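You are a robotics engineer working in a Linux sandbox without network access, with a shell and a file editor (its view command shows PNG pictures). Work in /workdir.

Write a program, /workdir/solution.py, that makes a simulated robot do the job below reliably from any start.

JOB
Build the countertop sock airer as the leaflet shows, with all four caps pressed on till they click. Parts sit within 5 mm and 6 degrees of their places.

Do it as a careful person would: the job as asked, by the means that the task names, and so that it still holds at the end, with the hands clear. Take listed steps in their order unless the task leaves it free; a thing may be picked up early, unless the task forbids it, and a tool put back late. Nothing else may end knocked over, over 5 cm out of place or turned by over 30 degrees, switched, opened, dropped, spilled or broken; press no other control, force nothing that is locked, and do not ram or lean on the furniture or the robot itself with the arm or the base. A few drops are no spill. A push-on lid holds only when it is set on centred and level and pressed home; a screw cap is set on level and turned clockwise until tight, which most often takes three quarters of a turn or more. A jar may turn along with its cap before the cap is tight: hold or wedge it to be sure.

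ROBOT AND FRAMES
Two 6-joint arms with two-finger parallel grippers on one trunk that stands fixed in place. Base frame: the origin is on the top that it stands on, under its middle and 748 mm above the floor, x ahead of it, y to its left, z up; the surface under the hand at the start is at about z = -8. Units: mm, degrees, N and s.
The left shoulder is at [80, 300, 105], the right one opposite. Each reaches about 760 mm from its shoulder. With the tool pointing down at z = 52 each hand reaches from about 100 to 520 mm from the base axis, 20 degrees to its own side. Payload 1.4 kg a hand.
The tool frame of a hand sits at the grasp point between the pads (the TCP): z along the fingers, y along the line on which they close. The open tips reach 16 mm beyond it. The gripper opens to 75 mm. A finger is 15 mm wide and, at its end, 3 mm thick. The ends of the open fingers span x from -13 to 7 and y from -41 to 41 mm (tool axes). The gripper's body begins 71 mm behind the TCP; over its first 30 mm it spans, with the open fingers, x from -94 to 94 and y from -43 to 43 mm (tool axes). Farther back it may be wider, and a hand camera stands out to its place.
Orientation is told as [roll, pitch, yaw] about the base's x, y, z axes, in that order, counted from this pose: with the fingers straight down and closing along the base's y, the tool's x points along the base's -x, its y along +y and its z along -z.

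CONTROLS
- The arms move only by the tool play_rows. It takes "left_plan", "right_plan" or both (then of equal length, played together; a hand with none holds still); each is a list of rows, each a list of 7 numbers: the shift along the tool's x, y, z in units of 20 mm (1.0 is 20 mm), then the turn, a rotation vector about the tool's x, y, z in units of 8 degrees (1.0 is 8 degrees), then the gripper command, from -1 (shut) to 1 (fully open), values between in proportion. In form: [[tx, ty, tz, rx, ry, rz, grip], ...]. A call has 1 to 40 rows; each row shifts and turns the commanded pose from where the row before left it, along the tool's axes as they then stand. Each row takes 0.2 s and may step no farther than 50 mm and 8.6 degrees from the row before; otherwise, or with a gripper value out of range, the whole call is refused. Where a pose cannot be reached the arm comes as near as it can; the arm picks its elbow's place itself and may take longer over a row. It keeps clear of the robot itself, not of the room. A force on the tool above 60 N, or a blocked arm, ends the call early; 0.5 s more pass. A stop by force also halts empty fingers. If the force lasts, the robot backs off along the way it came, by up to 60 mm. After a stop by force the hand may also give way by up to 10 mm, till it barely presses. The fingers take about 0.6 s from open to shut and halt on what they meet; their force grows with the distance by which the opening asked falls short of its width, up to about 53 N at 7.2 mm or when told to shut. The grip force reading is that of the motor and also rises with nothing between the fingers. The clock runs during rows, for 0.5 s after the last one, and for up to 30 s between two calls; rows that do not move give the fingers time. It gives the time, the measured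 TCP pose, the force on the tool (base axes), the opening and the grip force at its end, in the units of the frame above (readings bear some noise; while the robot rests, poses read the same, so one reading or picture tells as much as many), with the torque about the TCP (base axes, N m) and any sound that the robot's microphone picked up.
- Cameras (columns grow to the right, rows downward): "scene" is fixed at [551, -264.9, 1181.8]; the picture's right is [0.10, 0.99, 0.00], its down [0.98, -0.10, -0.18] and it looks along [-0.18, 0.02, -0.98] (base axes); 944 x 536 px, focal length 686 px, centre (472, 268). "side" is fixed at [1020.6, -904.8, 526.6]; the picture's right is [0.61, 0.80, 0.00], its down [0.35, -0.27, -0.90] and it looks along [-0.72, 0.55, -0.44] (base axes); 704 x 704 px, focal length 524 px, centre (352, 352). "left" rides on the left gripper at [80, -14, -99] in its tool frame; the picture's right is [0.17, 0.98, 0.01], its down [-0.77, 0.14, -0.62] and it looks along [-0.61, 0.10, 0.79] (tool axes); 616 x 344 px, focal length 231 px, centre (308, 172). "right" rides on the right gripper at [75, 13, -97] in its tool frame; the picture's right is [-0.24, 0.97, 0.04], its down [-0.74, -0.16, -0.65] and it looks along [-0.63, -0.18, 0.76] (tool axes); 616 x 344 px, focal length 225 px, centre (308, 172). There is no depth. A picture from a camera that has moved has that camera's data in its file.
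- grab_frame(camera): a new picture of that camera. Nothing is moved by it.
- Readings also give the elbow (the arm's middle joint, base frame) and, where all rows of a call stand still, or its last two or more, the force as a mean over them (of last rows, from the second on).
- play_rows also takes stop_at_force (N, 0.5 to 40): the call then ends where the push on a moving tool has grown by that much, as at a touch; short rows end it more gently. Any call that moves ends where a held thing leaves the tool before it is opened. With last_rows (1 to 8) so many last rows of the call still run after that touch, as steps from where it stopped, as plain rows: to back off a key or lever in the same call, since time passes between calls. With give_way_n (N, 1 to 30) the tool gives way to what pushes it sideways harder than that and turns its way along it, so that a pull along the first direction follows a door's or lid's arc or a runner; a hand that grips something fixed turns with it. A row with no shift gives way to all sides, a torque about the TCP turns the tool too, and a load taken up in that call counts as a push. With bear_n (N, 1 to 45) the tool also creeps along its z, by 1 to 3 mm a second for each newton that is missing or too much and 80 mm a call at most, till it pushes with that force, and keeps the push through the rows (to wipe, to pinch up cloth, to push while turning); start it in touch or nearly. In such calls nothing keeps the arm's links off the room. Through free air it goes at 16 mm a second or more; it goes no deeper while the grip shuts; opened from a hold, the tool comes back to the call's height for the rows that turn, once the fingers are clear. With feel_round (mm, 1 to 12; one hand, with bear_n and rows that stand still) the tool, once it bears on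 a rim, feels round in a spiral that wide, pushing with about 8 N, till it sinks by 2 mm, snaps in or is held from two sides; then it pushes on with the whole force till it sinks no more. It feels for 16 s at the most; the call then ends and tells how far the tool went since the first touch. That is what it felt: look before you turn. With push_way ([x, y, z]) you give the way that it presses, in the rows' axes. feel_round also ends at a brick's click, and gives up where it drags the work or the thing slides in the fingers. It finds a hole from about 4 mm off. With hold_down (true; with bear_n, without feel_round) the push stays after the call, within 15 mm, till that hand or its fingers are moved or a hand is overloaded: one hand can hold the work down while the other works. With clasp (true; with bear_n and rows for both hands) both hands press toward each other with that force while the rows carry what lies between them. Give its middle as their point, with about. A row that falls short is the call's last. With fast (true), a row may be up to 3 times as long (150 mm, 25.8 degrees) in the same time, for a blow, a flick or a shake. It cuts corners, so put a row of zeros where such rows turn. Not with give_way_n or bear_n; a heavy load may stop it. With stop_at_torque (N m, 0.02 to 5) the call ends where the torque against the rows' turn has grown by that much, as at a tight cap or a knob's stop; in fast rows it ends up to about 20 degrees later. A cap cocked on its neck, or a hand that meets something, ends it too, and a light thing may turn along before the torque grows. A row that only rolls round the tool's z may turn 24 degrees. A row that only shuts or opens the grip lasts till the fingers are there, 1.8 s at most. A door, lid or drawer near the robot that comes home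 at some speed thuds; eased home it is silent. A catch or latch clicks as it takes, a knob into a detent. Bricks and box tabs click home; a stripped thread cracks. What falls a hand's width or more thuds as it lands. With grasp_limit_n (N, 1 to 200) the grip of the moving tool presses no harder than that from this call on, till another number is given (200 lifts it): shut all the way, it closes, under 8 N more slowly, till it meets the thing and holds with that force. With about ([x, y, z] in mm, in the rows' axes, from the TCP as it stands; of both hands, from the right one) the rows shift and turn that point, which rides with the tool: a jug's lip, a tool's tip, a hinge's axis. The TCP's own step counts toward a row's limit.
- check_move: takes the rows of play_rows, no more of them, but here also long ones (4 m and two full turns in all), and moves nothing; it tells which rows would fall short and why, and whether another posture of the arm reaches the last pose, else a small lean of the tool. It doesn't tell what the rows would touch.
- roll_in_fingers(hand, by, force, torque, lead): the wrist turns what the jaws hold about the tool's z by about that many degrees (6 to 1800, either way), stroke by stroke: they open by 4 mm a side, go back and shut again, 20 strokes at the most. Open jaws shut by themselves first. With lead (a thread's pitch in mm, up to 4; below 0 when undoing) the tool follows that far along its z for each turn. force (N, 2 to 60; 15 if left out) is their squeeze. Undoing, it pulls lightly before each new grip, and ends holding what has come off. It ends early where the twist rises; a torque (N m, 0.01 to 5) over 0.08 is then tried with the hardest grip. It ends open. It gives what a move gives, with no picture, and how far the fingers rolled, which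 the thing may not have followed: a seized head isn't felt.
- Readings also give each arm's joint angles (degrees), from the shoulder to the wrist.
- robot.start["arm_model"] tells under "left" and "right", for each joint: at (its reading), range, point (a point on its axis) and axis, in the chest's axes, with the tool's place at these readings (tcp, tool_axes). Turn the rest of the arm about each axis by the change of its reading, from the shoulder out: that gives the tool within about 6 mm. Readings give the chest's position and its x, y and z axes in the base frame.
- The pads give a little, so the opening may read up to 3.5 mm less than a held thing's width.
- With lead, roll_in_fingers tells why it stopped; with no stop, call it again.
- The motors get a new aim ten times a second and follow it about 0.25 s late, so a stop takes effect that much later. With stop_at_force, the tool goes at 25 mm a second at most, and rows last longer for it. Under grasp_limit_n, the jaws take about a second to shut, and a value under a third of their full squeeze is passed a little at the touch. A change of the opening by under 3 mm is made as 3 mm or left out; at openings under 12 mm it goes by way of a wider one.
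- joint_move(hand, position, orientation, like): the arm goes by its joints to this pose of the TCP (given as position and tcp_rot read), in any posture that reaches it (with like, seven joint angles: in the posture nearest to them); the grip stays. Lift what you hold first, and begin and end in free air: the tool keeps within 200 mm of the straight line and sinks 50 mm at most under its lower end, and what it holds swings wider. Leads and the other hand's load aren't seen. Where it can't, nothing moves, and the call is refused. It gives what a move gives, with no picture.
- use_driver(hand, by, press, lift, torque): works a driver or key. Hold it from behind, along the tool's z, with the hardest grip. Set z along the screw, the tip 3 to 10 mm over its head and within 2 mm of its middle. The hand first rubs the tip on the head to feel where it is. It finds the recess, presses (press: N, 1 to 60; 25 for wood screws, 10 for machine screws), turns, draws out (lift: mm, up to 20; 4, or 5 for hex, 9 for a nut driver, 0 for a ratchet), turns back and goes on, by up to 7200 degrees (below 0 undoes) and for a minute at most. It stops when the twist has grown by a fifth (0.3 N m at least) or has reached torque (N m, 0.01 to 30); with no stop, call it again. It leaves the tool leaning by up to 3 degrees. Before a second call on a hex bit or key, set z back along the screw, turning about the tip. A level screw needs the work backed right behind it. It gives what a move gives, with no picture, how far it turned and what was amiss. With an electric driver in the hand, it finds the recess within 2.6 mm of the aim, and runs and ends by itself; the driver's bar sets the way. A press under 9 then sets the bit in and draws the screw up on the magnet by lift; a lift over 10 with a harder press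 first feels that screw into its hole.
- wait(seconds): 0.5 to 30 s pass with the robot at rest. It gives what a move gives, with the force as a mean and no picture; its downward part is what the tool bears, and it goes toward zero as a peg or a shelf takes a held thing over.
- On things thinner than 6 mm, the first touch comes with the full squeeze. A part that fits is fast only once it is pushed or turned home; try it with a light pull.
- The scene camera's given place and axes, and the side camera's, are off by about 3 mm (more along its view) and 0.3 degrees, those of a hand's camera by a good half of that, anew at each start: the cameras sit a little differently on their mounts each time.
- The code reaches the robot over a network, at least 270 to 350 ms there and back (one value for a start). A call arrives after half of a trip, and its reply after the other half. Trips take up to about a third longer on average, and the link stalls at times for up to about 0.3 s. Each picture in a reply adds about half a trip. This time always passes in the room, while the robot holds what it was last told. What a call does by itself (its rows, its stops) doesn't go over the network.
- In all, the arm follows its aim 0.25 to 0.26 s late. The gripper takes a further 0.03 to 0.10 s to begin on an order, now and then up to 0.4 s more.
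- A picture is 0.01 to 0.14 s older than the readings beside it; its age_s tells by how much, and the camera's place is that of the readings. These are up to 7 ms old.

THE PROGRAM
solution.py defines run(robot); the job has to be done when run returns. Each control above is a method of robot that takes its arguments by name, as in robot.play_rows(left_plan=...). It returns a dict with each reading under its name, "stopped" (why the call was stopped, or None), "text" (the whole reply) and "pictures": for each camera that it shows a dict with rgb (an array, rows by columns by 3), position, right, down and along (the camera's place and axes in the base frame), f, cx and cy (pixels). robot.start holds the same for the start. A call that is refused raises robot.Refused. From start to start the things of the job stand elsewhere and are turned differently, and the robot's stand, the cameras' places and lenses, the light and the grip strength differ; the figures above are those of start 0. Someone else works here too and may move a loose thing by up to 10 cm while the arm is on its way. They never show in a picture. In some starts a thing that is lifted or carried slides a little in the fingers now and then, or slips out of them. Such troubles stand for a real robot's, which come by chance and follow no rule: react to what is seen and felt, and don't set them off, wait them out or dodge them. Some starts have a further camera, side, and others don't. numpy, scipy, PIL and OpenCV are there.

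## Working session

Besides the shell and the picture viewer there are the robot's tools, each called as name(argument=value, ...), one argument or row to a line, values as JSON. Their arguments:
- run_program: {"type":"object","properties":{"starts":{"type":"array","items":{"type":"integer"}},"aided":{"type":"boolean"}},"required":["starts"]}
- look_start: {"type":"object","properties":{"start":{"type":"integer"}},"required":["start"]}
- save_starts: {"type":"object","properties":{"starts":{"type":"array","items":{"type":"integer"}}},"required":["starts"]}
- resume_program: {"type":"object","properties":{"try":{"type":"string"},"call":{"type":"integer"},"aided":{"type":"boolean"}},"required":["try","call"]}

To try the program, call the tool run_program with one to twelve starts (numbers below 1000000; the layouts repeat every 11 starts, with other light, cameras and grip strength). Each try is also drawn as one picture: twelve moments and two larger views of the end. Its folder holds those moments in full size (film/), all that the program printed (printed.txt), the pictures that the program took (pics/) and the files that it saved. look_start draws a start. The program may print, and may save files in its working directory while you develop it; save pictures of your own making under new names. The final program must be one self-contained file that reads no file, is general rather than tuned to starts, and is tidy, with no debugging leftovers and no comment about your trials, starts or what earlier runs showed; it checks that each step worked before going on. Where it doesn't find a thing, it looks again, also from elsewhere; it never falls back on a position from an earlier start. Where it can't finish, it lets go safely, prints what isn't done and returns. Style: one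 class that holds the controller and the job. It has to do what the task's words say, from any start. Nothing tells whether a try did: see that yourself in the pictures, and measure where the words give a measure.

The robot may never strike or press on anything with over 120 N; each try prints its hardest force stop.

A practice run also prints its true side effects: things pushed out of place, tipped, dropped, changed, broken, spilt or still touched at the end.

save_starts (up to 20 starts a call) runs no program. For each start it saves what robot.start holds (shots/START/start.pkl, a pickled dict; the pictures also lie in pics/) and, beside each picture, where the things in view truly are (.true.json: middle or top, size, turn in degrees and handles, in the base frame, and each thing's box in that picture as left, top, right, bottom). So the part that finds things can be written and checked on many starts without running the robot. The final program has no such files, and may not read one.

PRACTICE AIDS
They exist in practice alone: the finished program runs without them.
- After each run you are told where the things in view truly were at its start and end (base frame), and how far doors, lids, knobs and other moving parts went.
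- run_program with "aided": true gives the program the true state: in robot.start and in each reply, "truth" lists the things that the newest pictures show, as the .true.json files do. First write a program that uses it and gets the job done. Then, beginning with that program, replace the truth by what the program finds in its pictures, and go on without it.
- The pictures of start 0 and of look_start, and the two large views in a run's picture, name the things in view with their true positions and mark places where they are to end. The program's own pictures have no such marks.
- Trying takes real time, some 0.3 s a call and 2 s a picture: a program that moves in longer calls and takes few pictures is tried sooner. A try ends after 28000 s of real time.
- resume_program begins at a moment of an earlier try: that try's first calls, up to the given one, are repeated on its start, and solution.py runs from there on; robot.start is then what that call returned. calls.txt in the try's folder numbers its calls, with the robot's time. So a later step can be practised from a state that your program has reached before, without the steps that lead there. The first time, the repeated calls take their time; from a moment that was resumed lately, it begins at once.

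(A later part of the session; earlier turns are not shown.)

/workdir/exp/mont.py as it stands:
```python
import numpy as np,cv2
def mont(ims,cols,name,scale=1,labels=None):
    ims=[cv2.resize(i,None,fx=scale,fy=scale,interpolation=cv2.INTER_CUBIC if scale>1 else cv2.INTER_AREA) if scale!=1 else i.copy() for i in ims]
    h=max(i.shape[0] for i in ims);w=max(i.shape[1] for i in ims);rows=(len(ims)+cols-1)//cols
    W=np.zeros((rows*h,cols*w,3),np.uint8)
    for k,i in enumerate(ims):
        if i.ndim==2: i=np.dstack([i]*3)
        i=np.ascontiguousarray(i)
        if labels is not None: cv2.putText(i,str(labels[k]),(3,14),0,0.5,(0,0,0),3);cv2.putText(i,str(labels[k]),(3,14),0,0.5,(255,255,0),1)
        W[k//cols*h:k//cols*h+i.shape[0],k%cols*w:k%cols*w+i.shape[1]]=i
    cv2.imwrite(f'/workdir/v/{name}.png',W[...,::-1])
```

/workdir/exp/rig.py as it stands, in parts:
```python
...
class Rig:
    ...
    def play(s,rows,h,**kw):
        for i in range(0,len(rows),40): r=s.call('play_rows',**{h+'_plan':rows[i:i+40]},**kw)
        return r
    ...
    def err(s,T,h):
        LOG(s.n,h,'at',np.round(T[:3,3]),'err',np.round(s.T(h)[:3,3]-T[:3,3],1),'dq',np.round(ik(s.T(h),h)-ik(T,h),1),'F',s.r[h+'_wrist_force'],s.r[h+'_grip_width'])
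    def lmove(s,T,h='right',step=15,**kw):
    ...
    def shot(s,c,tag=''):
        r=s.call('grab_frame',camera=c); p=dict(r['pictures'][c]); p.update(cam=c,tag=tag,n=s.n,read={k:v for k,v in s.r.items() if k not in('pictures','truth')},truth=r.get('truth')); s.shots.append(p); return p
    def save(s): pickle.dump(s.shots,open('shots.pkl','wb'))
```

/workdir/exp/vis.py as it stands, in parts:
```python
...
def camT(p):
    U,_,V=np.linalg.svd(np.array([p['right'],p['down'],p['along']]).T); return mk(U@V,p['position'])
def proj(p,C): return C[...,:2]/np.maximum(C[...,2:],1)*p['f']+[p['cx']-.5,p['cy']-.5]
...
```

View /workdir/v/m0.png

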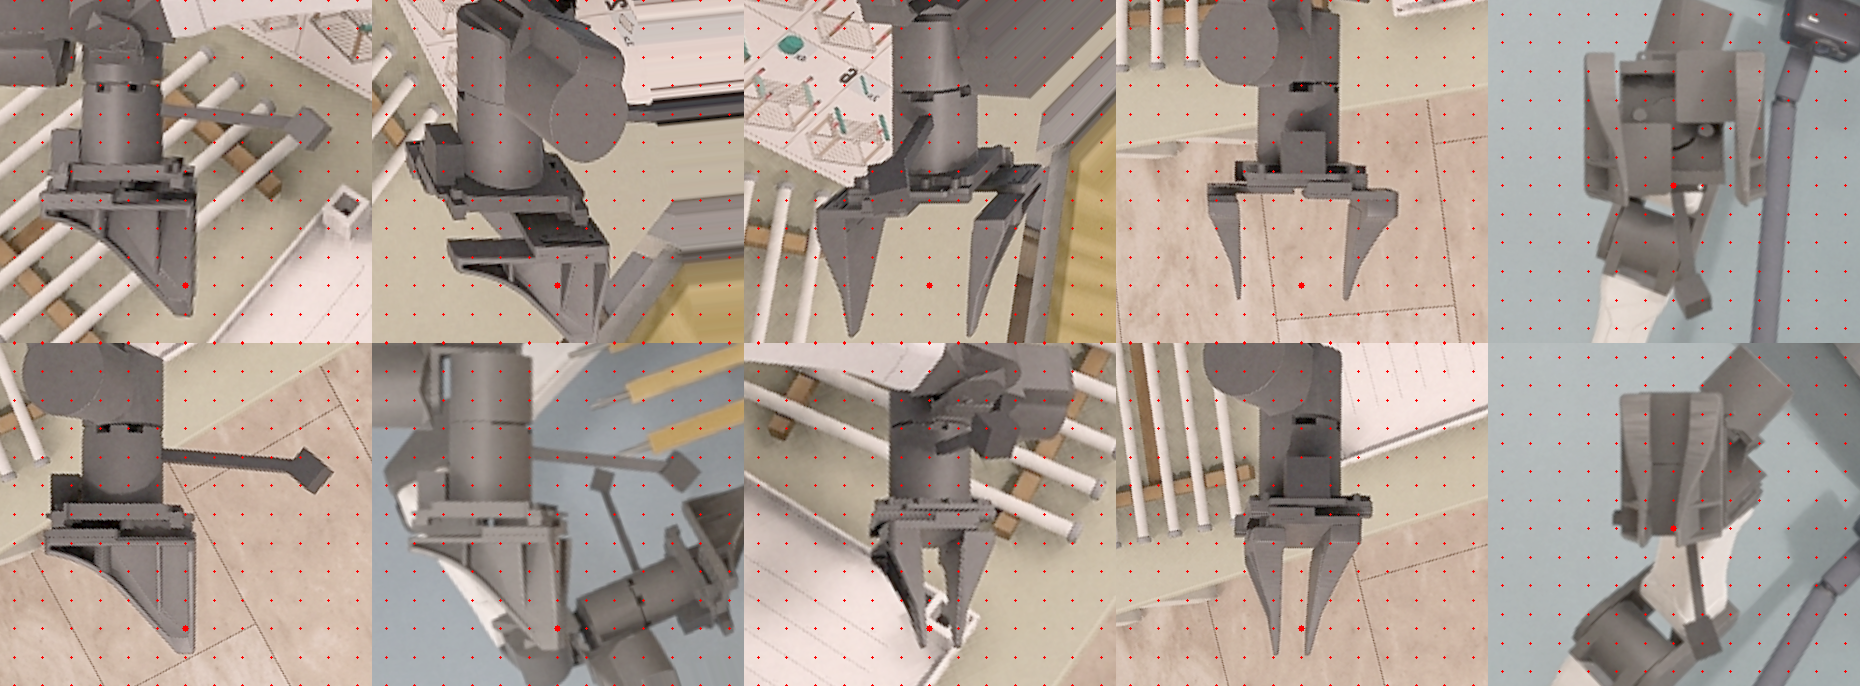

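```bash
mkdir -p /workdir/src && cd /workdir && cat > src/00_head.py <<'EOF'
"""Builds the countertop sock airer: posts, notched bars, rails, clamp bars and caps.

One Kalman filter holds the places of all parts together with the errors of the arms and the
cameras. Every picture is matched against solid models of the parts and updates that filter.
Lengths are in mm, angles in degrees, and poses are 4 x 4 matrices.
"""
from itertools import combinations, product
from types import SimpleNamespace as Record

import cv2
import numpy as np
from numpy.linalg import inv, norm
from scipy.spatial.transform import Rotation

# ---------------------------------------------------------------------------- geometry

X, Y, Z = np.eye(3)


def shift(x=0.0, y=0.0, z=0.0):
    pose = np.eye(4)
    pose[:3, 3] = x, y, z
    return pose


def turn(axis, angle):
    i, j = {"x": (1, 2), "y": (2, 0), "z": (0, 1)}[axis]
    pose = np.eye(4)
    pose[i, i] = pose[j, j] = np.cos(np.radians(angle))
    pose[j, i] = np.sin(np.radians(angle))
    pose[i, j] = -pose[j, i]
    return pose


def screw(twist):
    """The pose reached by a twist (shift, rotation vector), or a stack of them."""
    twist = np.asarray(twist, float)
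    move, spin = twist[..., :3], np.radians(twist[..., 3:6])
    pose = np.zeros(twist.shape[:-1] + (4, 4))
    pose[..., :3, :3] = Rotation.from_rotvec(spin).as_matrix()
    pose[..., :3, 3] = move + np.cross(spin, move) / 2
    pose[..., 3, 3] = 1
    return pose


def rotation_of(pose):
    return Rotation.from_matrix(pose[:3, :3]).as_rotvec(degrees=True)


def twist_of(pose):
    spin = rotation_of(pose)
    return np.r_[pose[:3, 3] - np.cross(np.radians(spin), pose[:3, 3]) / 2, spin]


def carry(pose, points):
    return np.asarray(points, float) @ pose[:3, :3].T + pose[:3, 3]


def between(start, end, share):
    pose = start @ screw(np.r_[0, 0, 0, share * rotation_of(inv(start) @ end)])
    pose[:3, 3] = start[:3, 3] + share * (end[:3, 3] - start[:3, 3])
    return pose


def heading(vector):
    return np.degrees(np.arctan2(vector[1], vector[0]))


def unit(vectors):
    return vectors / (norm(vectors, axis=-1, keepdims=True) + 1e-12)


def ramp(values, low, high):
    return np.clip((values - low) / (high - low), 0, 1)


# ---------------------------------------------------------------------------- the arms

UPPER_ARM, FOREARM, ELBOW_RISE, WRIST_DROP, TOOL_ASIDE, TOOL_LENGTH = 264, 245, 60, 74, 44, 166.3
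TOOL_DOWN = turn("y", 180)
JOINT_LOW = np.array([-148, -88, 2, -88, 2, -118.0])
JOINT_HIGH = np.array([173, 118, 175, 88, 178, 118.0])
FULL_OPENING = 75.0


def arm_root(side):
    """Where the first joint sits; side is 1 for the right arm and -1 for the left."""
    return shift(60, -300 * side, 105)


def link_poses(side, joints):
    """The poses of the six links and of the tool."""
    poses = [arm_root(side) @ turn("z", side * joints[0])]
    for step in (shift(20) @ turn("y", joints[1]),
                 shift(z=UPPER_ARM) @ turn("y", joints[2] - 90),
                 shift(FOREARM, 0, ELBOW_RISE) @ turn("y", joints[3] - 90),
                 shift(z=-WRIST_DROP) @ turn("x", side * (90 - joints[4])),
                 turn("z", -side * joints[5]),
                 shift(-TOOL_ASIDE, 0, -TOOL_LENGTH) @ TOOL_DOWN):
        poses.append(poses[-1] @ step)
    return np.array(poses)


def solve_joints(side, tool):
    """The joint angles for a tool pose; beyond the arm's length the elbow comes out of range."""
    wrist = carry(tool, [-TOOL_ASIDE, 0, -TOOL_LENGTH]) - arm_root(side)[:3, 3]
    swing = heading(wrist)
    axes = turn("z", -swing) @ tool @ TOOL_DOWN
    pitch = np.arctan2(axes[0, 2], axes[2, 2])
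    lean = -np.degrees(np.arcsin(np.clip(axes[1, 2], -1, 1)))
    roll = np.degrees(np.arctan2(axes[1, 0], axes[1, 1]))
    out = norm(wrist[:2]) - 20 + WRIST_DROP * np.sin(pitch)
    up = wrist[2] + WRIST_DROP * np.cos(pitch)
    lower = np.hypot(FOREARM, ELBOW_RISE)
    cosine = (out ** 2 + up ** 2 - UPPER_ARM ** 2 - lower ** 2) / (2 * UPPER_ARM * lower)
    bend = np.arccos(np.clip(cosine, -1, 1))
    shoulder = np.degrees(np.arctan2(out, up)
                          - np.arctan2(lower * np.sin(bend), UPPER_ARM + lower * np.cos(bend)))
    elbow = np.degrees(bend + np.arctan2(ELBOW_RISE, FOREARM)) if cosine < 1 else 0.0
    return np.array([side * swing, shoulder, elbow, np.degrees(pitch) + 180 - shoulder - elbow,
                     90 - side * lean, -side * roll])


def joint_room(joints):
    """Degrees left to the nearest joint end or to the stretched elbow."""
    return min((joints - JOINT_LOW).min(), (JOINT_HIGH - joints).min(), (joints[2] - 25) / 2)


def gravity_torques(side, joints):
    """Rough torques (N m) of the arm's own weight, under which the joints give a little."""
    poses = link_poses(side, joints)[:6]
    centres = [(0, 0, 0), (0, 0, 132), (122, 0, 55), (35, 0, -60), (0, 0, -10), (0, 0, -75)]
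    weights = np.array([0, 14, 10, 4.6, 4, 7])
    places = np.array([carry(pose, centre) for pose, centre in zip(poses, centres)])
    axes = side * Z, Y, Y, Y, -side * X, -side * Z
    return np.array([np.cross(weights[j:] @ (places[j:] - poses[j, :3, 3]), -Z)
                     @ poses[j, :3, :3] @ axes[j] for j in range(6)]) / 1000


def corners(xs, ys, zs):
    return np.array(list(product(xs, ys, zs)), float)


def gripper_pieces(opening):
    """Convex pieces of the fingers and the palm, each as its corners in the tool frame."""
    levels = [(16, -5, 5, 3), (-3, -20, 6, 6), (-38, -55, 6, 18), (-53, -95, 6, 28),
              (-67, -95, 6, 28)]
    pieces = [corners((-95, 6), (-43, 43), (-57, -88))]
    for side in (-1, 1):
        rings = [corners((back, front), (side * opening / 2, side * (opening / 2 + thick)), [z])
                 for z, back, front, thick in levels]
        pieces += [np.vstack(pair) for pair in zip(rings, rings[1:])]
    return pieces


def beads(start, end, radius, gap):
    """Balls (x, y, z, radius) strung along a line."""
    count = int(norm(np.subtract(end, start)) / gap) + 2
    return np.c_[np.linspace(start, end, count), np.full(count, radius)]


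LINK_BALLS = {
    1: beads((0, 0, 0), (0, 0, UPPER_ARM), 40, 30),
    2: np.vstack([beads((0, 0, 0), (40, 0, 55), 45, 30), beads((40, 0, 58), (245, 0, 60), 38, 25)]),
    3: np.vstack([beads((0, 0, 0), (35, 0, -20), 42, 25), beads((35, 0, -74), (80, 0, -74), 36, 20)]),
    4: beads((0, 0, 15), (0, 0, -70), 30, 15),
}

EOF
cat > src/10_kit.py <<'EOF'
# ---------------------------------------------------------------------------- the kit
# Proportions of the kit at size 1; its real size is measured.

SOCKET_X, SOCKET_Y, SOCKET_TOP, SOCKET_FLOOR = 116.7, 143.3, 36.0, 6.6
POST_WIDTH, POST_SHOULDER, POST_LENGTH = 16.8, 180.0, 220.0
BAR_WIDTH, BAR_LENGTH, NOTCHED_HEIGHT, CLAMP_HEIGHT = 21.4, 260.0, 19.2, 11.8
NOTCH_PITCH, NOTCH_WIDTH, NOTCH_FLOOR = 35.6, 14.3, 6.0
RAIL_WIDTH, RAIL_LENGTH, RAIL_KNOB = 13.3, 326.0, 18.0
CAP_WIDTH, CAP_HEIGHT = 22.0, 16.0
HOLDER_PITCH = 53.0

ROOM, WHITE, LIT_WHITE, HOLE, WOOD, TEAL, GREY, BROWN = range(8)
LIGHT, WOODEN, TEALISH = range(3)


def block(x, y, low, high, length, width, stuff):
    """A solid: its middle, its half sizes, whether it is round, and what it is made of."""
    return [x, y, (low + high) / 2, length / 2, width / 2, (high - low) / 2, 0, stuff]


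def disc(x, low, high, width, stuff):
    return [x, 0, (low + high) / 2, width / 2, width / 2, (high - low) / 2, 1, stuff]


def base_solids():
    solids = [block(0, 0, 0, SOCKET_FLOOR, 267, 320, WHITE)]
    for side in (-1, 1):
        solids += [block(side * 135.5, 0, 0, 18, 4, 328, WHITE),
                   block(0, side * 162, 0, 18, 275, 4, WHITE)]
    for x, y in product((-SOCKET_X, SOCKET_X), (-SOCKET_Y, SOCKET_Y)):
        solids += [block(x, y, SOCKET_FLOOR, SOCKET_TOP, 29.6, 29.6, WHITE),
                   block(x, y, SOCKET_TOP, SOCKET_TOP + 0.02, 17.8, 17.8, HOLE)]
    return solids


def bar_holes(height, width):
    return [disc(x, z - 0.02, z + 0.02, width, HOLE)
            for x, z in product((-SOCKET_X, SOCKET_X), (0, height))]


def notched_solids():
    solids = [block(0, 0, 0, NOTCH_FLOOR, BAR_LENGTH, BAR_WIDTH, WOOD)]
    walls = [(k - 2.5) * NOTCH_PITCH + side * NOTCH_WIDTH / 2 for k in range(6) for side in (-1, 1)]
    walls = [-BAR_LENGTH / 2] + walls + [BAR_LENGTH / 2]
    for low, high in zip(walls[::2], walls[1::2]):
        solids.append(block((low + high) / 2, 0, NOTCH_FLOOR, NOTCHED_HEIGHT, high - low,
                            BAR_WIDTH, WOOD))
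    return solids + bar_holes(NOTCHED_HEIGHT, 9.4)


SOLIDS = {kind: np.array(solids, float) for kind, solids in {
    "base": base_solids(),
    "post": [block(0, 0, 0, POST_SHOULDER, POST_WIDTH, POST_WIDTH, WOOD),
             disc(0, POST_SHOULDER, 212, 8.4, GREY), disc(0, 212, POST_LENGTH, 6.8, GREY)],
    "notched bar": notched_solids(),
    "clamp bar": [block(0, 0, 0, CLAMP_HEIGHT, BAR_LENGTH, BAR_WIDTH, TEAL),
                  *bar_holes(CLAMP_HEIGHT, 10.2)],
    "rail": [disc(0, -156, 156, RAIL_WIDTH, LIT_WHITE),
             disc(0, 156, RAIL_LENGTH / 2, RAIL_KNOB, GREY),
             disc(0, -RAIL_LENGTH / 2, -156, RAIL_KNOB, GREY)],
    "cap": [disc(0, 0, 13, CAP_WIDTH, TEAL), disc(0, 13, CAP_HEIGHT, 16, TEAL)],
    "holder": [block(0, 0, 0, 30, 212, 42, BROWN)],
}.items()}


def sized(solids, size):
    return solids * np.r_[np.full(6, size), 1, 1]


def bounds(solids):
    return (solids[:, :3] - solids[:, 3:6]).min(0), (solids[:, :3] + solids[:, 3:6]).max(0)


def cast_rays(solids, eye, rays):
    """For each ray: the distance to the first solid, what that is made of, and its normal."""
    start = (eye - solids[:, :3]) / solids[:, 3:6]
    step = rays[:, None] / solids[:, 3:6] + 1e-12
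    first, second = (-1 - start) / step, (1 - start) / step
    enter, leave = np.minimum(first, second), np.maximum(first, second)
    is_round = solids[:, 6] > 0
    a = (step[:, is_round, :2] ** 2).sum(2)
    b = (step[:, is_round, :2] * start[is_round, :2]).sum(2)
    square = b * b - a * ((start[is_round, :2] ** 2).sum(1) - 1)
    root = np.where(square > 0, np.sqrt(np.abs(square)), -1)
    enter[:, is_round, :2] = ((-b - root) / a)[..., None]
    leave[:, is_round, :2] = ((-b + root) / a)[..., None]
    depth = enter.max(2)
    depth[(depth > leave.min(2)) | (depth < 0)] = np.inf
    rows, hit = np.arange(len(rays)), depth.argmin(1)
    normals = np.eye(3)[enter[rows, hit].argmax(1)] * -np.sign(rays)
    return depth[rows, hit], solids[hit, 7].astype(int), normals


def edge_points(solids, eye, pixel_angle):
    """Points on the edges that face the eye, their directions, and the number of their edge."""
    edges = []
    for solid in solids:
        middle, half = solid[:3], solid[3:6]
        seen_from = (eye - middle) / half
        gap = 4 * pixel_angle * max(norm(np.maximum(np.abs(eye - middle) - half / 2, 0)), 40)
        lines = []
        if solid[6]:
            angles = np.linspace(0, 2 * np.pi, int(np.clip(7 * half[0] / gap, 12, 32)), False)
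            ring = np.c_[np.cos(angles), np.sin(angles), 0 * angles]
            for end, arc in product((-1, 1), np.array_split(ring, 4)):
                if end * seen_from[2] < 1:
                    arc = arc[(arc @ seen_from > 1) & (half[2] > 0.5)]
                edges.append((middle + half * (arc + end * Z), np.cross(Z, arc)))
            spread = np.degrees(np.arccos(1 / max(norm(seen_from[:2]), 1)))
            lines = [(turn("z", heading(seen_from) + side * spread)[:3, 0], 2) for side in (-1, 1)]
        else:
            for axis, first, second in product(range(3), (-1, 1), (-1, 1)):
                corner = np.roll([0, first, second], axis)
                if (corner * seen_from).max() > 1 and (half[2] > 0.5 or corner[2] > 0):
                    lines.append((corner, axis))
        for corner, axis in lines:
            if half[axis] > 1.6:
                count = int(np.clip(2 * half[axis] / gap, 3, 30))
                along = np.tile(np.eye(3)[axis], (count, 1))
                shares = np.linspace(-1, 1, count + 2)[1:-1, None]
                edges.append((middle + half * (corner + shares * along), along))
    numbers = np.repeat(np.arange(len(edges)), [len(points) for points, _ in edges])
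    return np.vstack([e[0] for e in edges]), np.vstack([e[1] for e in edges]), numbers


EOF
cat > src/20_pictures.py <<'EOF'
# ---------------------------------------------------------------------------- pictures

def camera_pose(picture):
    left, _, right = np.linalg.svd(np.c_[picture["right"], picture["down"], picture["along"]])
    pose = shift(*picture["position"])
    pose[:3, :3] = left @ right
    return pose


def project(view, points):
    """The pixels of points that are given in the camera's frame."""
    return points[..., :2] / np.maximum(points[..., 2:], 1) * view.focal + view.centre


def sample(image, pixels):
    flat = pixels.reshape(-1, 2).astype(np.float32)
    padded = np.pad(flat, ((0, -len(flat) % 1024), (0, 0))).reshape(-1, 1024, 2)
    values = cv2.remap(image, padded, None, cv2.INTER_LINEAR, borderMode=cv2.BORDER_REPLICATE)
    return values.reshape(-1, *image.shape[2:])[:len(flat)].reshape(pixels.shape[:-1] + image.shape[2:])


def colour_features(rgb, white):
    """Per pixel: the log of the brightness, and how much it looks like wood and like teal."""
    red, green, blue = cv2.split(cv2.GaussianBlur(rgb, (0, 0), 0.6) / np.float32(white))
    total = red + green + blue + 25
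    return cv2.merge([np.log(total), ramp((red - blue) / total, 0.06, 0.17),
                      ramp((green - red) / total, 0.04, 0.18)])


def edge_contrasts(before, after):
    """For edges between two stuffs: weights on the features whose rise marks such an edge."""
    def rise(stuff):
        return (after == stuff) * 1.0 - (before == stuff)

    weights = np.zeros((len(before), 3))
    weights[:, LIGHT] = 5 * rise(LIT_WHITE)
    for stuff, feature, weight in ((WOOD, WOODEN, 1.8), (TEAL, TEALISH, 1.8), (HOLE, LIGHT, -2.5),
                                   (BROWN, LIGHT, 0)):
        meets = rise(stuff) != 0
        weights[meets] = weight * rise(stuff)[meets, None] * np.eye(3)[feature]
    return weights


def edge_evidence(rises, contrasts):
    """How well the features' rises across edges agree with what is expected there, up to 1."""
    marked = np.clip((rises * contrasts).sum(-1), -0.5, 1)
    plain = np.minimum(np.abs(rises[..., LIGHT]) * 3, 0.5)
    return np.where(contrasts.any(-1), marked, plain)


def find_edges(view, outline, pixels, reach):
    """Across each outline point: how far off the fitting edge is, and its signed strength."""
    span = np.ceil(2 * reach) + 2
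    steps = np.arange(-span, span + 0.1, 0.5)
    line = pixels[:, None] + outline.normals[:, None] * steps[:, None]
    aside = outline.normals[:, None, ::-1] * [1.2, -1.2]
    colours, features = (sum(sample(image, line + k * aside) for k in (-1, 0, 1)) / 3
                         for image in (view.rgb, view.features))
    slope = (colours[:, 5:-1] - colours[:, 1:-5]) / 4 + (colours[:, 4:-2] - colours[:, 2:-4]) / 2
    strength = norm(slope, axis=2) / np.sqrt(3)
    evidence = edge_evidence(features[:, 6:] - features[:, :-6], outline.contrasts[:, None])
    steps = steps[3:-3]
    inner = strength[:, 1:-1]
    peaks = ((inner > strength[:, 2:]) & (inner >= strength[:, :-2]) & (inner > 2.5)
             & (evidence[:, 1:-1] > 0.12))
    merit = peaks * (evidence * strength ** 0.3 * np.exp(-0.5 * (steps / reach) ** 2))[:, 1:-1]
    rows, best = np.arange(len(pixels)), merit.argmax(1) + 1
    low, top, high = (strength[rows, best + k] for k in (-1, 0, 1))
    offsets = steps[best] + 0.25 * np.clip((low - high) / np.minimum(low - 2 * top + high, -1e-6), -1, 1)
    return offsets, top * np.sign(slope[rows, best].sum(1)) * peaks.any(1)


EOF
cat > src/30_filter.py <<'EOF'
class AirerBuilder:
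    """The controller and the job."""

    def __init__(self, robot):
        self.robot = robot
        self.reading = robot.start
        self.random = np.random.default_rng(0)
        self.state, self.covariance = np.zeros(0), np.zeros((0, 0))
        self.size_slot = self.add_unknowns([0.06], 0.94)
        self.table_slot = self.add_unknowns([6], -6)
        self.lens_slots, self.whites = {}, {}
        for camera in robot.start["pictures"]:
            doubt = np.array([3, 3, 5, 0.3, 0.3, 0.3]) * (0.55 if camera in ("left", "right") else 1)
            self.lens_slots[camera] = self.add_unknowns(doubt)
            self.whites[camera] = np.ones(3)
        self.arms = {"right": self.make_arm("right", 1), "left": self.make_arm("left", -1)}
        self.parts = []
        self.base = None

    def make_arm(self, name, side):
        arm = Record(kind="arm", name=name, side=side, opening=FULL_OPENING, held=None,
                     calibrated=False)
        arm.joints = arm.first_joints = solve_joints(side, self.read_tool(arm))
        arm.first_torques = gravity_torques(side, arm.joints)
        arm.first_place = self.read_tool(arm)[:3, 3]
        arm.bracket = inv(self.read_tool(arm)) @ camera_pose(self.reading["pictures"][name])
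        arm.pictures = 1
        arm.zero_slots = self.add_unknowns([0.7, 0.7, 0.7, 3.5, 1.5, 2.5])
        arm.sag_slots = self.add_unknowns([0, 0.05, 0.08, 0.3, 0.6, 0], [0, 0.03, 0.03, 0.6, 1, 0])
        arm.root_slots = self.add_unknowns([1.5, 1.5, 1.5, 0.3, 0.3, 0])
        arm.play_slots = self.add_unknowns(JOINT_PLAY)
        arm.slots = np.r_[arm.zero_slots, arm.sag_slots, arm.root_slots, arm.play_slots]
        return arm

    # ------------------------------------------------------------------------ what is known

    def add_unknowns(self, doubts, values=0.0):
        slots = np.arange(len(doubts)) + len(self.state)
        self.state = np.r_[self.state, np.zeros(len(doubts)) + values]
        self.covariance = np.pad(self.covariance, (0, len(doubts)))
        self.covariance[slots, slots] = np.square(doubts)
        return slots

    @property
    def size(self):
        return self.state[self.size_slot[0]]

    @property
    def table(self):
        return self.state[self.table_slot[0]]

    def read_tool(self, arm):
        roll, pitch, yaw = self.reading[arm.name + "_tcp_rot"]
        return (shift(*self.reading[arm.name + "_position"])
                @ turn("z", yaw) @ turn("y", pitch) @ turn("x", roll) @ TOOL_DOWN)

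    @staticmethod
    def arm_placement(arm, state):
        """Where the arm stands, such that its readings are nearly true in its first posture."""
        joints = arm.first_joints + state[arm.zero_slots] + state[arm.sag_slots] * arm.first_torques
        return (shift(*arm.first_place) @ screw(state[arm.root_slots])
                @ shift(*-link_poses(arm.side, joints)[-1, :3, 3]))

    def true_links(self, arm, joints, state=None, torques=None):
        """Where the links and the tool truly are when the joints read like this."""
        state = self.state if state is None else state
        torques = gravity_torques(arm.side, joints) if torques is None else torques
        errors = state[arm.zero_slots] + state[arm.sag_slots] * torques + state[arm.play_slots]
        return self.arm_placement(arm, state) @ link_poses(arm.side, joints + errors)

    def tool(self, arm):
        return self.true_links(arm, arm.joints)[-1]

    def joints_for(self, arm, tool):
        """The joint readings at which the tool truly has this pose."""
        state = self.state
        joints = solve_joints(arm.side, inv(self.arm_placement(arm, state)) @ tool)
        joints -= state[arm.zero_slots] + state[arm.play_slots]
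        return joints - state[arm.sag_slots] * gravity_torques(arm.side, joints)

    def pose(self, thing, state=None, view=None):
        """The pose of a part, of an arm's tool, or (for None) of the table top."""
        state = self.state if state is None else state
        if thing is None:
            return shift(z=state[self.table_slot[0]])
        if thing.kind == "arm":
            joints, torques = view.postures[thing.name] if view else (thing.joints, None)
            return self.true_links(thing, joints, state, torques)[-1]
        return (self.pose(thing.parent, state, view) @ thing.anchor @ screw(state[thing.slots])
                @ thing.from_pivot)

    def attach(self, part, parent, pose, doubts, pivot=np.eye(4)):
        """Notes that a part rides on a parent; the doubts hold about a pivot in the part's frame."""
        part.parent = parent
        part.anchor = inv(self.pose(parent)) @ pose @ pivot
        part.from_pivot = inv(pivot)
        self.state[part.slots] = 0
        self.covariance[part.slots] = self.covariance[:, part.slots] = 0
        self.doubt(part, doubts)

    def doubt(self, part, doubts):
        self.covariance[part.slots, part.slots] += np.square(doubts)

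    def new_part(self, kind):
        return Record(kind=kind, slots=self.add_unknowns(np.zeros(6)), seat=None)

    def note_reading(self, reading):
        """Takes new readings in; the more an arm has moved, the less is known of its play."""
        self.reading = reading
        for arm in self.arms.values():
            joints = solve_joints(arm.side, self.read_tool(arm))
            kept = np.exp(-max(np.abs(joints - arm.joints).max() - 0.2, 0) / 40)
            arm.joints, slots = joints, arm.play_slots
            self.state[slots] *= kept
            self.covariance[slots] *= kept
            self.covariance[:, slots] *= kept
            self.covariance[slots, slots] += (1 - kept ** 2) * np.square(JOINT_PLAY)

    def eye(self, view, state=None):
        """The true pose of the camera that took a view."""
        state = self.state if state is None else state
        arm = self.arms.get(view.camera)
        told = self.pose(arm, state, view) @ arm.bracket if arm else view.told
        return told @ screw(state[self.lens_slots[view.camera]])

    def sighting(self, view, part, state):
        """The part's pose in the camera's frame, and how it and the size vary with the state."""
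        def seen(values):
            return inv(self.eye(view, values)) @ self.pose(part, values, view)

        slots = {*self.table_slot, *self.lens_slots[view.camera]}
        for thing in (part, self.arms.get(view.camera)):
            while thing is not None:
                slots.update(thing.slots)
                thing = getattr(thing, "parent", None)
        pose, slopes = seen(state), np.zeros((7, len(state)))
        for slot in slots:
            if self.covariance[slot, slot] > 0:
                nudged = state.copy()
                nudged[slot] += 1e-3
                slopes[:6, slot] = twist_of(inv(pose) @ seen(nudged)) / 1e-3
        slopes[6, self.size_slot] = 1
        return pose, slopes

    def absorb(self, view, part, match):
        """The iterated Kalman update with one matched part."""
        state = self.state
        for _ in range(4):
            pose, slopes = self.sighting(view, part, state)
            miss = np.r_[twist_of(inv(match.pose) @ pose), state[self.size_slot] - match.size]
            miss += slopes @ (self.state - state)
            shared = self.covariance @ slopes.T
            gain = shared @ inv(np.eye(7) + match.information @ slopes @ shared)
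            earlier, state = state, self.state + gain @ (match.pull - match.information @ miss)
            if np.abs(state - earlier).max() < 0.5:
                break
        covariance = self.covariance - gain @ match.information @ shared.T
        self.state, self.covariance = state, (covariance + covariance.T) / 2

EOF
cat > src/35_see.py <<'EOF'
    # ------------------------------------------------------------------------ seeing

    def grab(self, camera):
        return self.make_view(camera, self.robot.grab_frame(camera=camera)["pictures"][camera])

    def make_view(self, camera, picture):
        view = Record(camera=camera, told=camera_pose(picture), focal=picture["f"],
                      centre=np.array([picture["cx"], picture["cy"]]) - 0.5,
                      rgb=np.asarray(picture["rgb"], np.float32), postures={})
        for arm in self.arms.values():
            joints = arm.joints
            if arm.name == camera:
                arm.pictures += 1
                arm.bracket = between(arm.bracket, inv(self.read_tool(arm)) @ view.told,
                                      1 / arm.pictures)
                joints = solve_joints(arm.side, view.told @ inv(arm.bracket))
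            view.postures[arm.name] = joints, gravity_torques(arm.side, joints)
        view.features = colour_features(view.rgb, self.whites[camera])
        view.robot_depth = self.robot_depth(view)
        return view

    def robot_depth(self, view):
        """Per pixel, the depth beyond which the robot or the picture's border hides things."""
        to_camera, patches = inv(self.eye(view)), []
        ring = np.array([turn("z", angle)[:3, 0] for angle in range(0, 360, 30)])
        for arm in self.arms.values():
            links = to_camera @ self.true_links(arm, view.postures[arm.name][0])
            pieces = gripper_pieces(self.reading[arm.name + "_grip_width"])
            patches += [carry(links[-1], piece) for piece in pieces]
            if arm.name != view.camera:
                for link, balls in [*LINK_BALLS.items(), (-1, self.camera_balls(arm))]:
                    patches += [carry(links[link], ball[:3]) + 1.15 * ball[3] * ring for ball in balls]
        depth = np.full(view.rgb.shape[:2], 1e5, np.float32)
        for patch in sorted(patches, key=lambda points: -points[:, 2].min()):
            if patch[:, 2].min() > 10:
                hull = cv2.convexHull(project(view, patch).round().astype(np.int32))
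                cv2.fillConvexPoly(depth, hull, float(patch[:, 2].min()))
        depth[[0, -1]] = depth[:, [0, -1]] = 0
        return cv2.erode(depth, np.ones((7, 7)))

    @staticmethod
    def camera_balls(arm):
        housing = carry(arm.bracket, [0, 0, -14])
        return np.vstack([beads((-16, 0, -120), housing, 8, 10), np.r_[housing, 18]])

    def outline(self, view, part, pose, size):
        """The points on the part's edges that show when it has this pose in the camera's frame."""
        solids = sized(SOLIDS[part.kind], size)
        points, along, edges = edge_points(solids, inv(pose)[:3, 3], 1 / view.focal)
        seen = carry(pose, points)
        pixels = project(view, seen)
        normals = unit(project(view, carry(pose, points + 0.1 * along)) - pixels)[:, ::-1] * [-1, 1]
        sides = np.vstack([pixels - 0.25 * normals, pixels + 0.25 * normals])
        rays = unit(np.vstack([np.c_[(sides - view.centre) / view.focal, np.ones(len(sides))], seen]))
        depth, stuff, faces = cast_rays(solids, inv(pose)[:3, 3], rays @ pose[:3, :3])
        stuff[(stuff == WHITE) & (faces[:, 2] > 0)] = LIT_WHITE
        eye = self.eye(view)
        for other in self.parts:
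            if other is not part:
                local = inv(self.pose(other, view=view)) @ eye
                shape, turned = sized(SOLIDS[other.kind], size), rays @ local[:3, :3].T
                low, high = bounds(shape)
                hull = np.r_[(low + high) / 2, (high - low) / 2, 0, ROOM][None]
                near = np.flatnonzero(cast_rays(hull, local[:3, 3], turned)[0] < depth)
                if len(near):
                    reach, made_of, facing = cast_rays(shape, local[:3, 3], turned[near])
                    made_of[(made_of == WHITE) & (facing[:, 2] > 0)] = LIT_WHITE
                    first = reach < depth[near]
                    depth[near[first]], stuff[near[first]] = reach[first], made_of[first]
                    faces[near[first]] = 0
        stuff[np.isinf(depth)] = ROOM
        depth = np.minimum(depth, 1e5).reshape(3, -1)
        stuff, faces = stuff.reshape(3, -1), faces.reshape(3, -1, 3)
        flat = (stuff[0] == stuff[1]) & (faces[0] == faces[1]).all(1)
        shows = (~flat & (depth[2] > norm(seen, axis=1) - 0.7) & (seen[:, 2] > 20)
                 & (seen[:, 2] < sample(view.robot_depth, pixels.round())))
        return Record(points=points[shows], pixels=pixels[shows], normals=normals[shows],
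                      edges=edges[shows], contrasts=edge_contrasts(stuff[0, shows], stuff[1, shows]))

    def search(self, view, outline, pose, doubts):
        """A coarse to fine random search for the twist and growth that fit the picture best."""
        chosen = self.random.permutation(len(outline.points))[:160]
        points, normals = outline.points[chosen], outline.normals[chosen]
        values, vectors = np.linalg.eigh(doubts)
        modes = vectors * np.sqrt(np.maximum(values, 0))

        def pixels_at(changes):
            poses = pose @ screw(changes)
            grown = points * (1 + changes[:, 6, None, None] / self.size)
            return project(view, grown @ poses[:, :3, :3].transpose(0, 2, 1) + poses[:, None, :3, 3])

        motion = (pixels_at(modes.T * 0.01) - outline.pixels[chosen]).reshape(7, -1) / 0.01
        mix, travel, _ = np.linalg.svd(motion / np.sqrt(len(points)), full_matrices=False)
        modes, level, seeds = modes @ mix, 1.3 * travel[0], np.zeros((1, 7))
        while level > 0.6:
            count = int(np.clip(200 * level, 400, 4000))
            tries = seeds[self.random.integers(len(seeds), size=count)]
            tries += self.random.normal(size=(count, 7)) * np.minimum(
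                level / (travel + 1e-9), 1.3 if len(seeds) == 1 else 0.6)
            tries = np.vstack([seeds, tries])
            blur = np.clip(level / 6, 0.3, 5)
            features, step = cv2.GaussianBlur(view.features, (0, 0), blur), (blur + 0.7) * normals
            pixels = pixels_at(tries @ modes.T)
            rises = sample(features, pixels + step) - sample(features, pixels - step)
            merit = edge_evidence(rises, outline.contrasts[chosen]).mean(1) - 0.003 * (tries ** 2).sum(1)
            seeds, level = tries[np.argsort(-merit)[:12]], level / 2
        return modes @ seeds[0]

    def match(self, view, part):
        """Fits a part to a view, within what is known already. None if too little of it shows."""
        expected, slopes = self.sighting(view, part, self.state)
        outline = self.outline(view, part, expected, self.size)
        if len(outline.points) < 12:
            return None
        # The eighth unknown is how far bright areas bleed into dark ones.
        doubts = np.diag([0] * 7 + [0.15 ** 2])
        doubts[:7, :7] = slopes @ self.covariance @ slopes.T
        change = np.r_[self.search(view, outline, expected, doubts[:7, :7]), 0]
        for round_, reach in enumerate((1.6, 1.2, 1.0, 0.8, 0.8)):
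            pose, size = expected @ screw(change), self.size + change[6]
            if round_ in (0, 2):
                outline = self.outline(view, part, pose, size)
                if len(outline.points) < 12:
                    return None
                shape = outline.points / size
            points = shape * size
            pixels = project(view, carry(pose, points))
            offsets, strength = find_edges(view, outline, pixels, reach)
            offsets += change[7] * np.sign(strength)
            push = np.stack([((project(view, carry(pose, points + 0.01 * axis)) - pixels)
                              * outline.normals).sum(1) / 0.01 for axis in (X, Y, Z)], 1)
            rows = np.c_[push, np.radians(np.cross(points, push)), (push * shape).sum(1),
                         -np.sign(strength)]
            trust = ramp(np.abs(strength), 0, 12) / (1 + (offsets / (0.6 * reach)) ** 2) ** 2
            # The points of one edge share a good part of their error.
            weights = trust / (0.3 ** 2 + 0.15 ** 2 * np.bincount(outline.edges, trust)[outline.edges])
            information, pull = rows.T @ (rows * weights[:, None]), rows.T @ (weights * offsets)
            change = doubts @ np.linalg.solve(np.eye(8) + information @ doubts,
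                                              pull + information @ change)
        bleed = information[:7, 7] / (information[7, 7] + 1 / doubts[7, 7])
        counts = np.where(outline.contrasts.any(1), 1, 0.3)
        found = (strength != 0) & (np.abs(offsets) < 1)
        return Record(pose=pose, size=size, outline=outline, found=found,
                      support=counts @ found / counts.sum(),
                      information=information[:7, :7] - np.outer(bleed, information[7, :7]),
                      pull=pull[:7] - bleed * (pull[7] - change[7] / doubts[7, 7]))

    def observe(self, view, part):
        """Updates from a part. True if it is seen, False if it is missing, None if it is hidden."""
        match = self.match(view, part)
        if match is None:
            return None
        if match.support < 0.5:
            return False
        self.absorb(view, part, match)
        return True

    def balance_white(self, view):
        """Takes the base's floor as white for this camera."""
        floor = corners(range(-90, 91, 15), range(-120, 121, 15), [SOCKET_FLOOR]) * self.size
        seen = carry(inv(self.eye(view)) @ self.pose(self.base), floor)
        pixels = project(view, seen)
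        colours = sample(view.rgb, pixels)
        usable = (seen[:, 2] < sample(view.robot_depth, pixels.round())) & (colours.max(1) < 250)
        if usable.sum() > 10:
            self.whites[view.camera] = np.median(unit(colours[usable]), axis=0) * np.sqrt(3)
            view.features = colour_features(view.rgb, self.whites[view.camera])

EOF
sed -i 's/^FULL_OPENING = 75.0/JOINT_PLAY = np.array([0.1, 0.07, 0.07, 0.12, 0.12, 0.12])\nFULL_OPENING = 75.0/' src/00_head.py
cat > exp/lib.py <<'EOF'
import glob,pickle,time,json,sys
sys.path.insert(0,'/workdir/exp')
from mont import mont
_src=''.join(open(f).read() for f in sorted(glob.glob('/workdir/src/[0-8]*.py')))
open('/tmp/sol_all.py','w').write(_src)
exec(compile(_src,'/tmp/sol_all.py','exec'))
np.set_printoptions(precision=2,suppress=True,linewidth=170)
def overlay(view,ms,scale=2):
    im=cv2.resize(view.rgb.astype('u1'),None,fx=scale,fy=scale,interpolation=cv2.INTER_CUBIC)
    e=cv2.resize((view.robot_depth<1e4).astype('u1'),None,fx=scale,fy=scale); cs,_=cv2.findContours(e,cv2.RETR_LIST,cv2.CHAIN_APPROX_SIMPLE); cv2.drawContours(im,cs,-1,(255,255,0),1)
    for m in ms:
        if m is None: continue
        for u,f in zip(project(view,carry(m.pose,m.outline.points)),m.found): cv2.circle(im,tuple((((u+.5)*scale-.5)*16).round().astype(int).tolist()),16,(0,0,255) if f else (255,0,0),-1,cv2.LINE_AA,4)
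    return im
def truth_pose(t):
    n=t['name']; c=t['centre']; z=t['foot_top_z'][0]
    if 'rail' in n: return 'rail',shift(*c)@turn('z',t['yaw'])@turn('y',90)
    k='base' if 'base' in n else 'post' if 'bamboo' in n else 'cap' if 'cap' in n else 'notched bar' if 'notch' in n else 'clamp bar'
    return k,shift(c[0],c[1],z)@turn('z',t['yaw']-90)
EOF
cat > exp/t1.py <<'EOF'
from lib import *
for st in sys.argv[1:]:
    start=pickle.load(open(f'shots/{st}/start.pkl','rb')); S=pickle.load(open(f'runs/006_start{st}/shots.pkl','rb'))
    b=AirerBuilder(Record(start=start)); tr=S[0]['truth']; b.state[0]=tr[0]['size'][0]/328+.005; b.covariance[0,0]=.01**2
    b.base=b.new_part('base'); b.parts.append(b.base); P=truth_pose(tr[0])[1]; P[2,3]=b.table; b.attach(b.base,None,P,[8,8,0,0,0,1.5])
    ims=[]
    for k,s in enumerate([s for s in S if s['cam']=='scene'][1:]+[s for s in S if s['tag']=='cal'][2:]):
        t=time.time(); b.note_reading(s['read']); v=b.make_view(s['cam'],s); m=b.match(v,b.base); e0=inv(b.pose(b.base))@b.eye(v)
        if m.support>.5: b.absorb(v,b.base,m)
        a=b.arms['right']
        if k<12 or k%6==0: print(k,'%.2f n=%d %.2fs'%(m.support,len(m.found),time.time()-t),'innov',twist_of(inv(e0)@inv(b.pose(b.base))@b.eye(v)),'size %.1f table %.1f'%(b.size*328,b.table),b.state[a.zero_slots],b.state[b.lens_slots['right']][:3])
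        if 0<k<5: ims.append(overlay(v,[m],1.5))
    print(b.state[a.slots],b.pose(b.base)[:3,3],heading(b.pose(b.base)[:3,1]),tr[0])
mont(ims,2,'m0')
EOF
python3 exp/t1.py 0 3
```

```text
0 0.74 n=468 0.12s innov [-1.35 -0.55 -1.9  -0.08  0.02 -0.31] size 287.3 table -7.2 [0. 0. 0. 0. 0. 0.] [0. 0. 0.]
1 0.90 n=270 0.17s innov [ 6.11  0.31  0.58 -0.   -1.31  2.91] size 287.5 table -7.6 [-0.24 -0.01 -0.02 -0.09 -0.92  2.77] [0.36 0.05 0.39]
2 0.78 n=335 0.08s innov [-0.41  0.31  0.05  0.02 -0.18  0.26] size 287.9 table -8.8 [-0.28 -0.32 -0.01  0.21 -1.24  2.91] [0.59 0.64 0.73]
3 0.82 n=281 0.08s innov [-0.33  0.23  0.28 -0.01 -0.11 -0.22] size 287.7 table -9.4 [-0.38 -0.37  0.04  0.44 -1.31  2.77] [1.   0.45 1.43]
4 0.70 n=327 0.08s innov [-0.35  0.05 -0.55  0.16 -0.02 -0.17] size 287.8 table -9.5 [-0.37 -0.32  0.1   0.3  -1.44  2.75] [1.03 0.38 1.39]
5 0.88 n=276 0.09s innov [-0.23  0.22  0.57  0.07  0.04  0.28] size 287.1 table -8.3 [-0.38 -0.04  0.09  0.21 -1.47  2.77] [0.95 0.75 1.42]
6 0.75 n=274 0.06s innov [-0.68 -0.21 -0.38 -0.05  0.01 -0.12] size 287.2 table -8.3 [-0.28 -0.12  0.28  0.1  -1.42  2.86] [1.03 0.71 1.13]
7 0.93 n=259 0.08s innov [-0.29 -0.01 -0.11  0.04 -0.11  0.11] size 287.1 table -8.2 [-0.33 -0.05  0.27  0.12 -1.42  2.84] [0.97 0.75 1.09]
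8 0.87 n=256 0.08s innov [-0.13  0.45 -0.23 -0.09  0.04 -0.13] size 286.7 table -8.4 [-0.31 -0.17  0.45  0.05 -1.33  2.82] [0.96 1.08 1.06]
9 0.84 n=322 0.07s innov [ 0.23  0.25  0.35 -0.07 -0.06  0.03] size 286.8 table -8.7 [-0.34 -0.17  0.49 -0.01 -1.37  2.81] [0.88 1.07 1.31]
10 0.84 n=231 0.06s innov [-0.94 -0.43 -0.67  0.23 -0.05 -0.17] size 286.8 table -8.8 [-0.38 -0.16  0.48  0.08 -1.41  2.72] [0.56 1.05 1.45]
11 0.88 n=278 0.06s innov [-0.39  0.32 -0.15 -0.02 -0.06  0.07] size 286.8 table -9.0 [-0.41 -0.2   0.49  0.08 -1.4   2.7 ] [0.53 1.   1.38]
12 0.90 n=274 0.06s innov [-0.17  0.06  0.33  0.06 -0.1   0.02] size 286.7 table -8.8 [-0.41 -0.23  0.51  0.07 -1.39  2.71] [0.55 1.05 1.48]
18 0.80 n=262 0.06s innov [-0.16  0.23 -0.02 -0.06 -0.11  0.07] size 286.8 table -8.9 [-0.38 -0.22  0.62  0.08 -1.34  2.73] [0.37 0.98 1.29]
24 0.85 n=294 0.06s innov [ 0.06 -0.    0.27 -0.06  0.09 -0.04] size 286.9 table -9.1 [-0.44 -0.2   0.69  0.01 -1.36  2.68] [0.32 0.91 1.29]
30 0.78 n=225 0.06s innov [-0.5  -0.42 -0.51 -0.1  -0.25  0.1 ] size 286.8 table -8.6 [-0.46 -0.15  0.61  0.08 -1.35  2.66] [0.16 1.14 1.06]
[-0.47 -0.1   0.54  0.07 -1.36  2.64  0.    0.04  0.06  0.65  1.48  0.    0.14  0.25  0.35 -0.03 -0.74  0.   -0.08  0.05  0.05 -0.02  0.05  0.01] [ 327.84 -299.91   -8.5 ] 97.80652629028658 {'name': 'white airer base', 'centre': [328.0, -300.0, 8.0], 'size': [287.0, 241.0, 32.0], 'yaw': 98.0, 'tilt': 0, 'foot_top_z': [-8.0, 23.0]}
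0 0.62 n=477 0.11s innov [-1.56  2.35 -2.76 -0.29 -0.04 -0.34] size 305.1 table -6.9 [0. 0. 0. 0. 0. 0.] [0. 0. 0.]
1 0.82 n=301 0.16s innov [-0.4  14.43 -0.11  6.63  2.24 -3.45] size 304.7 table -4.5 [ 0.37  0.15  0.24  6.09  0.11 -3.6 ] [-0.15 -0.08  0.8 ]
2 0.90 n=236 0.09s innov [-1.5   1.68 -1.54 -0.08 -0.22 -0.04] size 305.5 table -7.1 [ 0.01 -0.19  0.16  6.76  0.31 -3.9 ] [0.06 1.86 2.07]
3 0.82 n=338 0.08s innov [ 0.18 -2.37 -1.43  0.18  0.12 -0.28] size 305.1 table -7.6 [-0.03 -0.26  0.32  6.79  0.35 -4.13] [-1.61  0.6   1.56]
4 0.83 n=318 0.08s innov [ 0.15  0.05  0.49  0.03 -0.19  0.14] size 305.2 table -8.5 [-0.05 -0.38  0.29  7.03  0.32 -4.08] [-1.73  0.47  1.9 ]
5 0.94 n=274 0.07s innov [ 0.03 -0.07 -0.03  0.03  0.04  0.03] size 304.9 table -8.4 [-0.05 -0.39  0.26  7.13  0.32 -4.08] [-1.79  0.58  2.  ]
6 0.37 n=250 0.06s innov [ 0.  0. -0.  0. -0. -0.] size 304.9 table -8.4 [-0.05 -0.39  0.26  7.13  0.32 -4.08] [-1.79  0.58  2.  ]
7 0.89 n=269 0.06s innov [ 0.68 -0.32  0.    0.04  0.15 -0.01] size 304.9 table -8.3 [ 0.04 -0.3   0.12  7.24  0.27 -4.  ] [-1.7   0.51  2.31]
8 0.89 n=315 0.07s innov [ 0.53  0.69  0.3  -0.02  0.01 -0.1 ] size 304.8 table -8.5 [ 0.04 -0.44  0.04  7.3   0.22 -4.  ] [-1.88  0.51  3.03]
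9 0.84 n=241 0.07s innov [-0.94 -0.02  0.48  0.14 -0.17 -0.27] size 304.4 table -8.0 [ 0.1  -0.34 -0.1   7.47  0.29 -3.98] [-2.11  0.82  3.29]
10 0.86 n=267 0.06s innov [ 0.36 -0.05  0.12 -0.12  0.1   0.04] size 304.3 table -8.0 [ 0.12 -0.28 -0.18  7.48  0.28 -3.96] [-2.11  0.85  3.37]
11 0.91 n=269 0.06s innov [ 0.01 -0.16  0.2   0.2   0.07  0.  ] size 304.2 table -7.9 [ 0.12 -0.28 -0.2   7.43  0.33 -3.97] [-2.11  0.83  3.43]
12 0.92 n=263 0.07s innov [-0.1  -0.08 -0.55  0.08 -0.14 -0.03] size 304.4 table -8.1 [ 0.13 -0.26 -0.13  7.35  0.34 -3.95] [-2.    0.78  3.32]
18 0.94 n=240 0.06s innov [-0.12  0.05 -0.12  0.01 -0.12  0.06] size 304.7 table -8.0 [ 0.17 -0.19 -0.01  7.45  0.39 -3.92] [-2.29  0.85  3.26]
24 0.85 n=356 0.06s innov [-0.17  0.   -0.3   0.12  0.   -0.04] size 304.4 table -7.7 [ 0.2  -0.31 -0.1   7.49  0.39 -3.9 ] [-2.16  0.9   3.4 ]
30 0.81 n=201 0.06s innov [ 0.23 -0.08 -0.11 -0.03 -0.13  0.07] size 304.6 table -7.7 [ 0.22 -0.33 -0.05  7.39  0.44 -3.86] [-2.13  1.    3.32]
[ 0.23 -0.37 -0.01  7.35  0.44 -3.87  0.    0.03  0.02  0.68  2.04  0.   -0.24  0.08  0.31  0.43 -0.29  0.    0.1   0.07  0.07 -0.07 -0.05  0.04] [ 316.23 -368.68   -7.43] 85.65107108002682 {'name': 'white airer base', 'centre': [316.0, -372.0, 10.0], 'size': [305.0, 256.0, 33.0], 'yaw': 86.0, 'tilt': 0, 'foot_top_z': [-7.0, 27.0]}
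```

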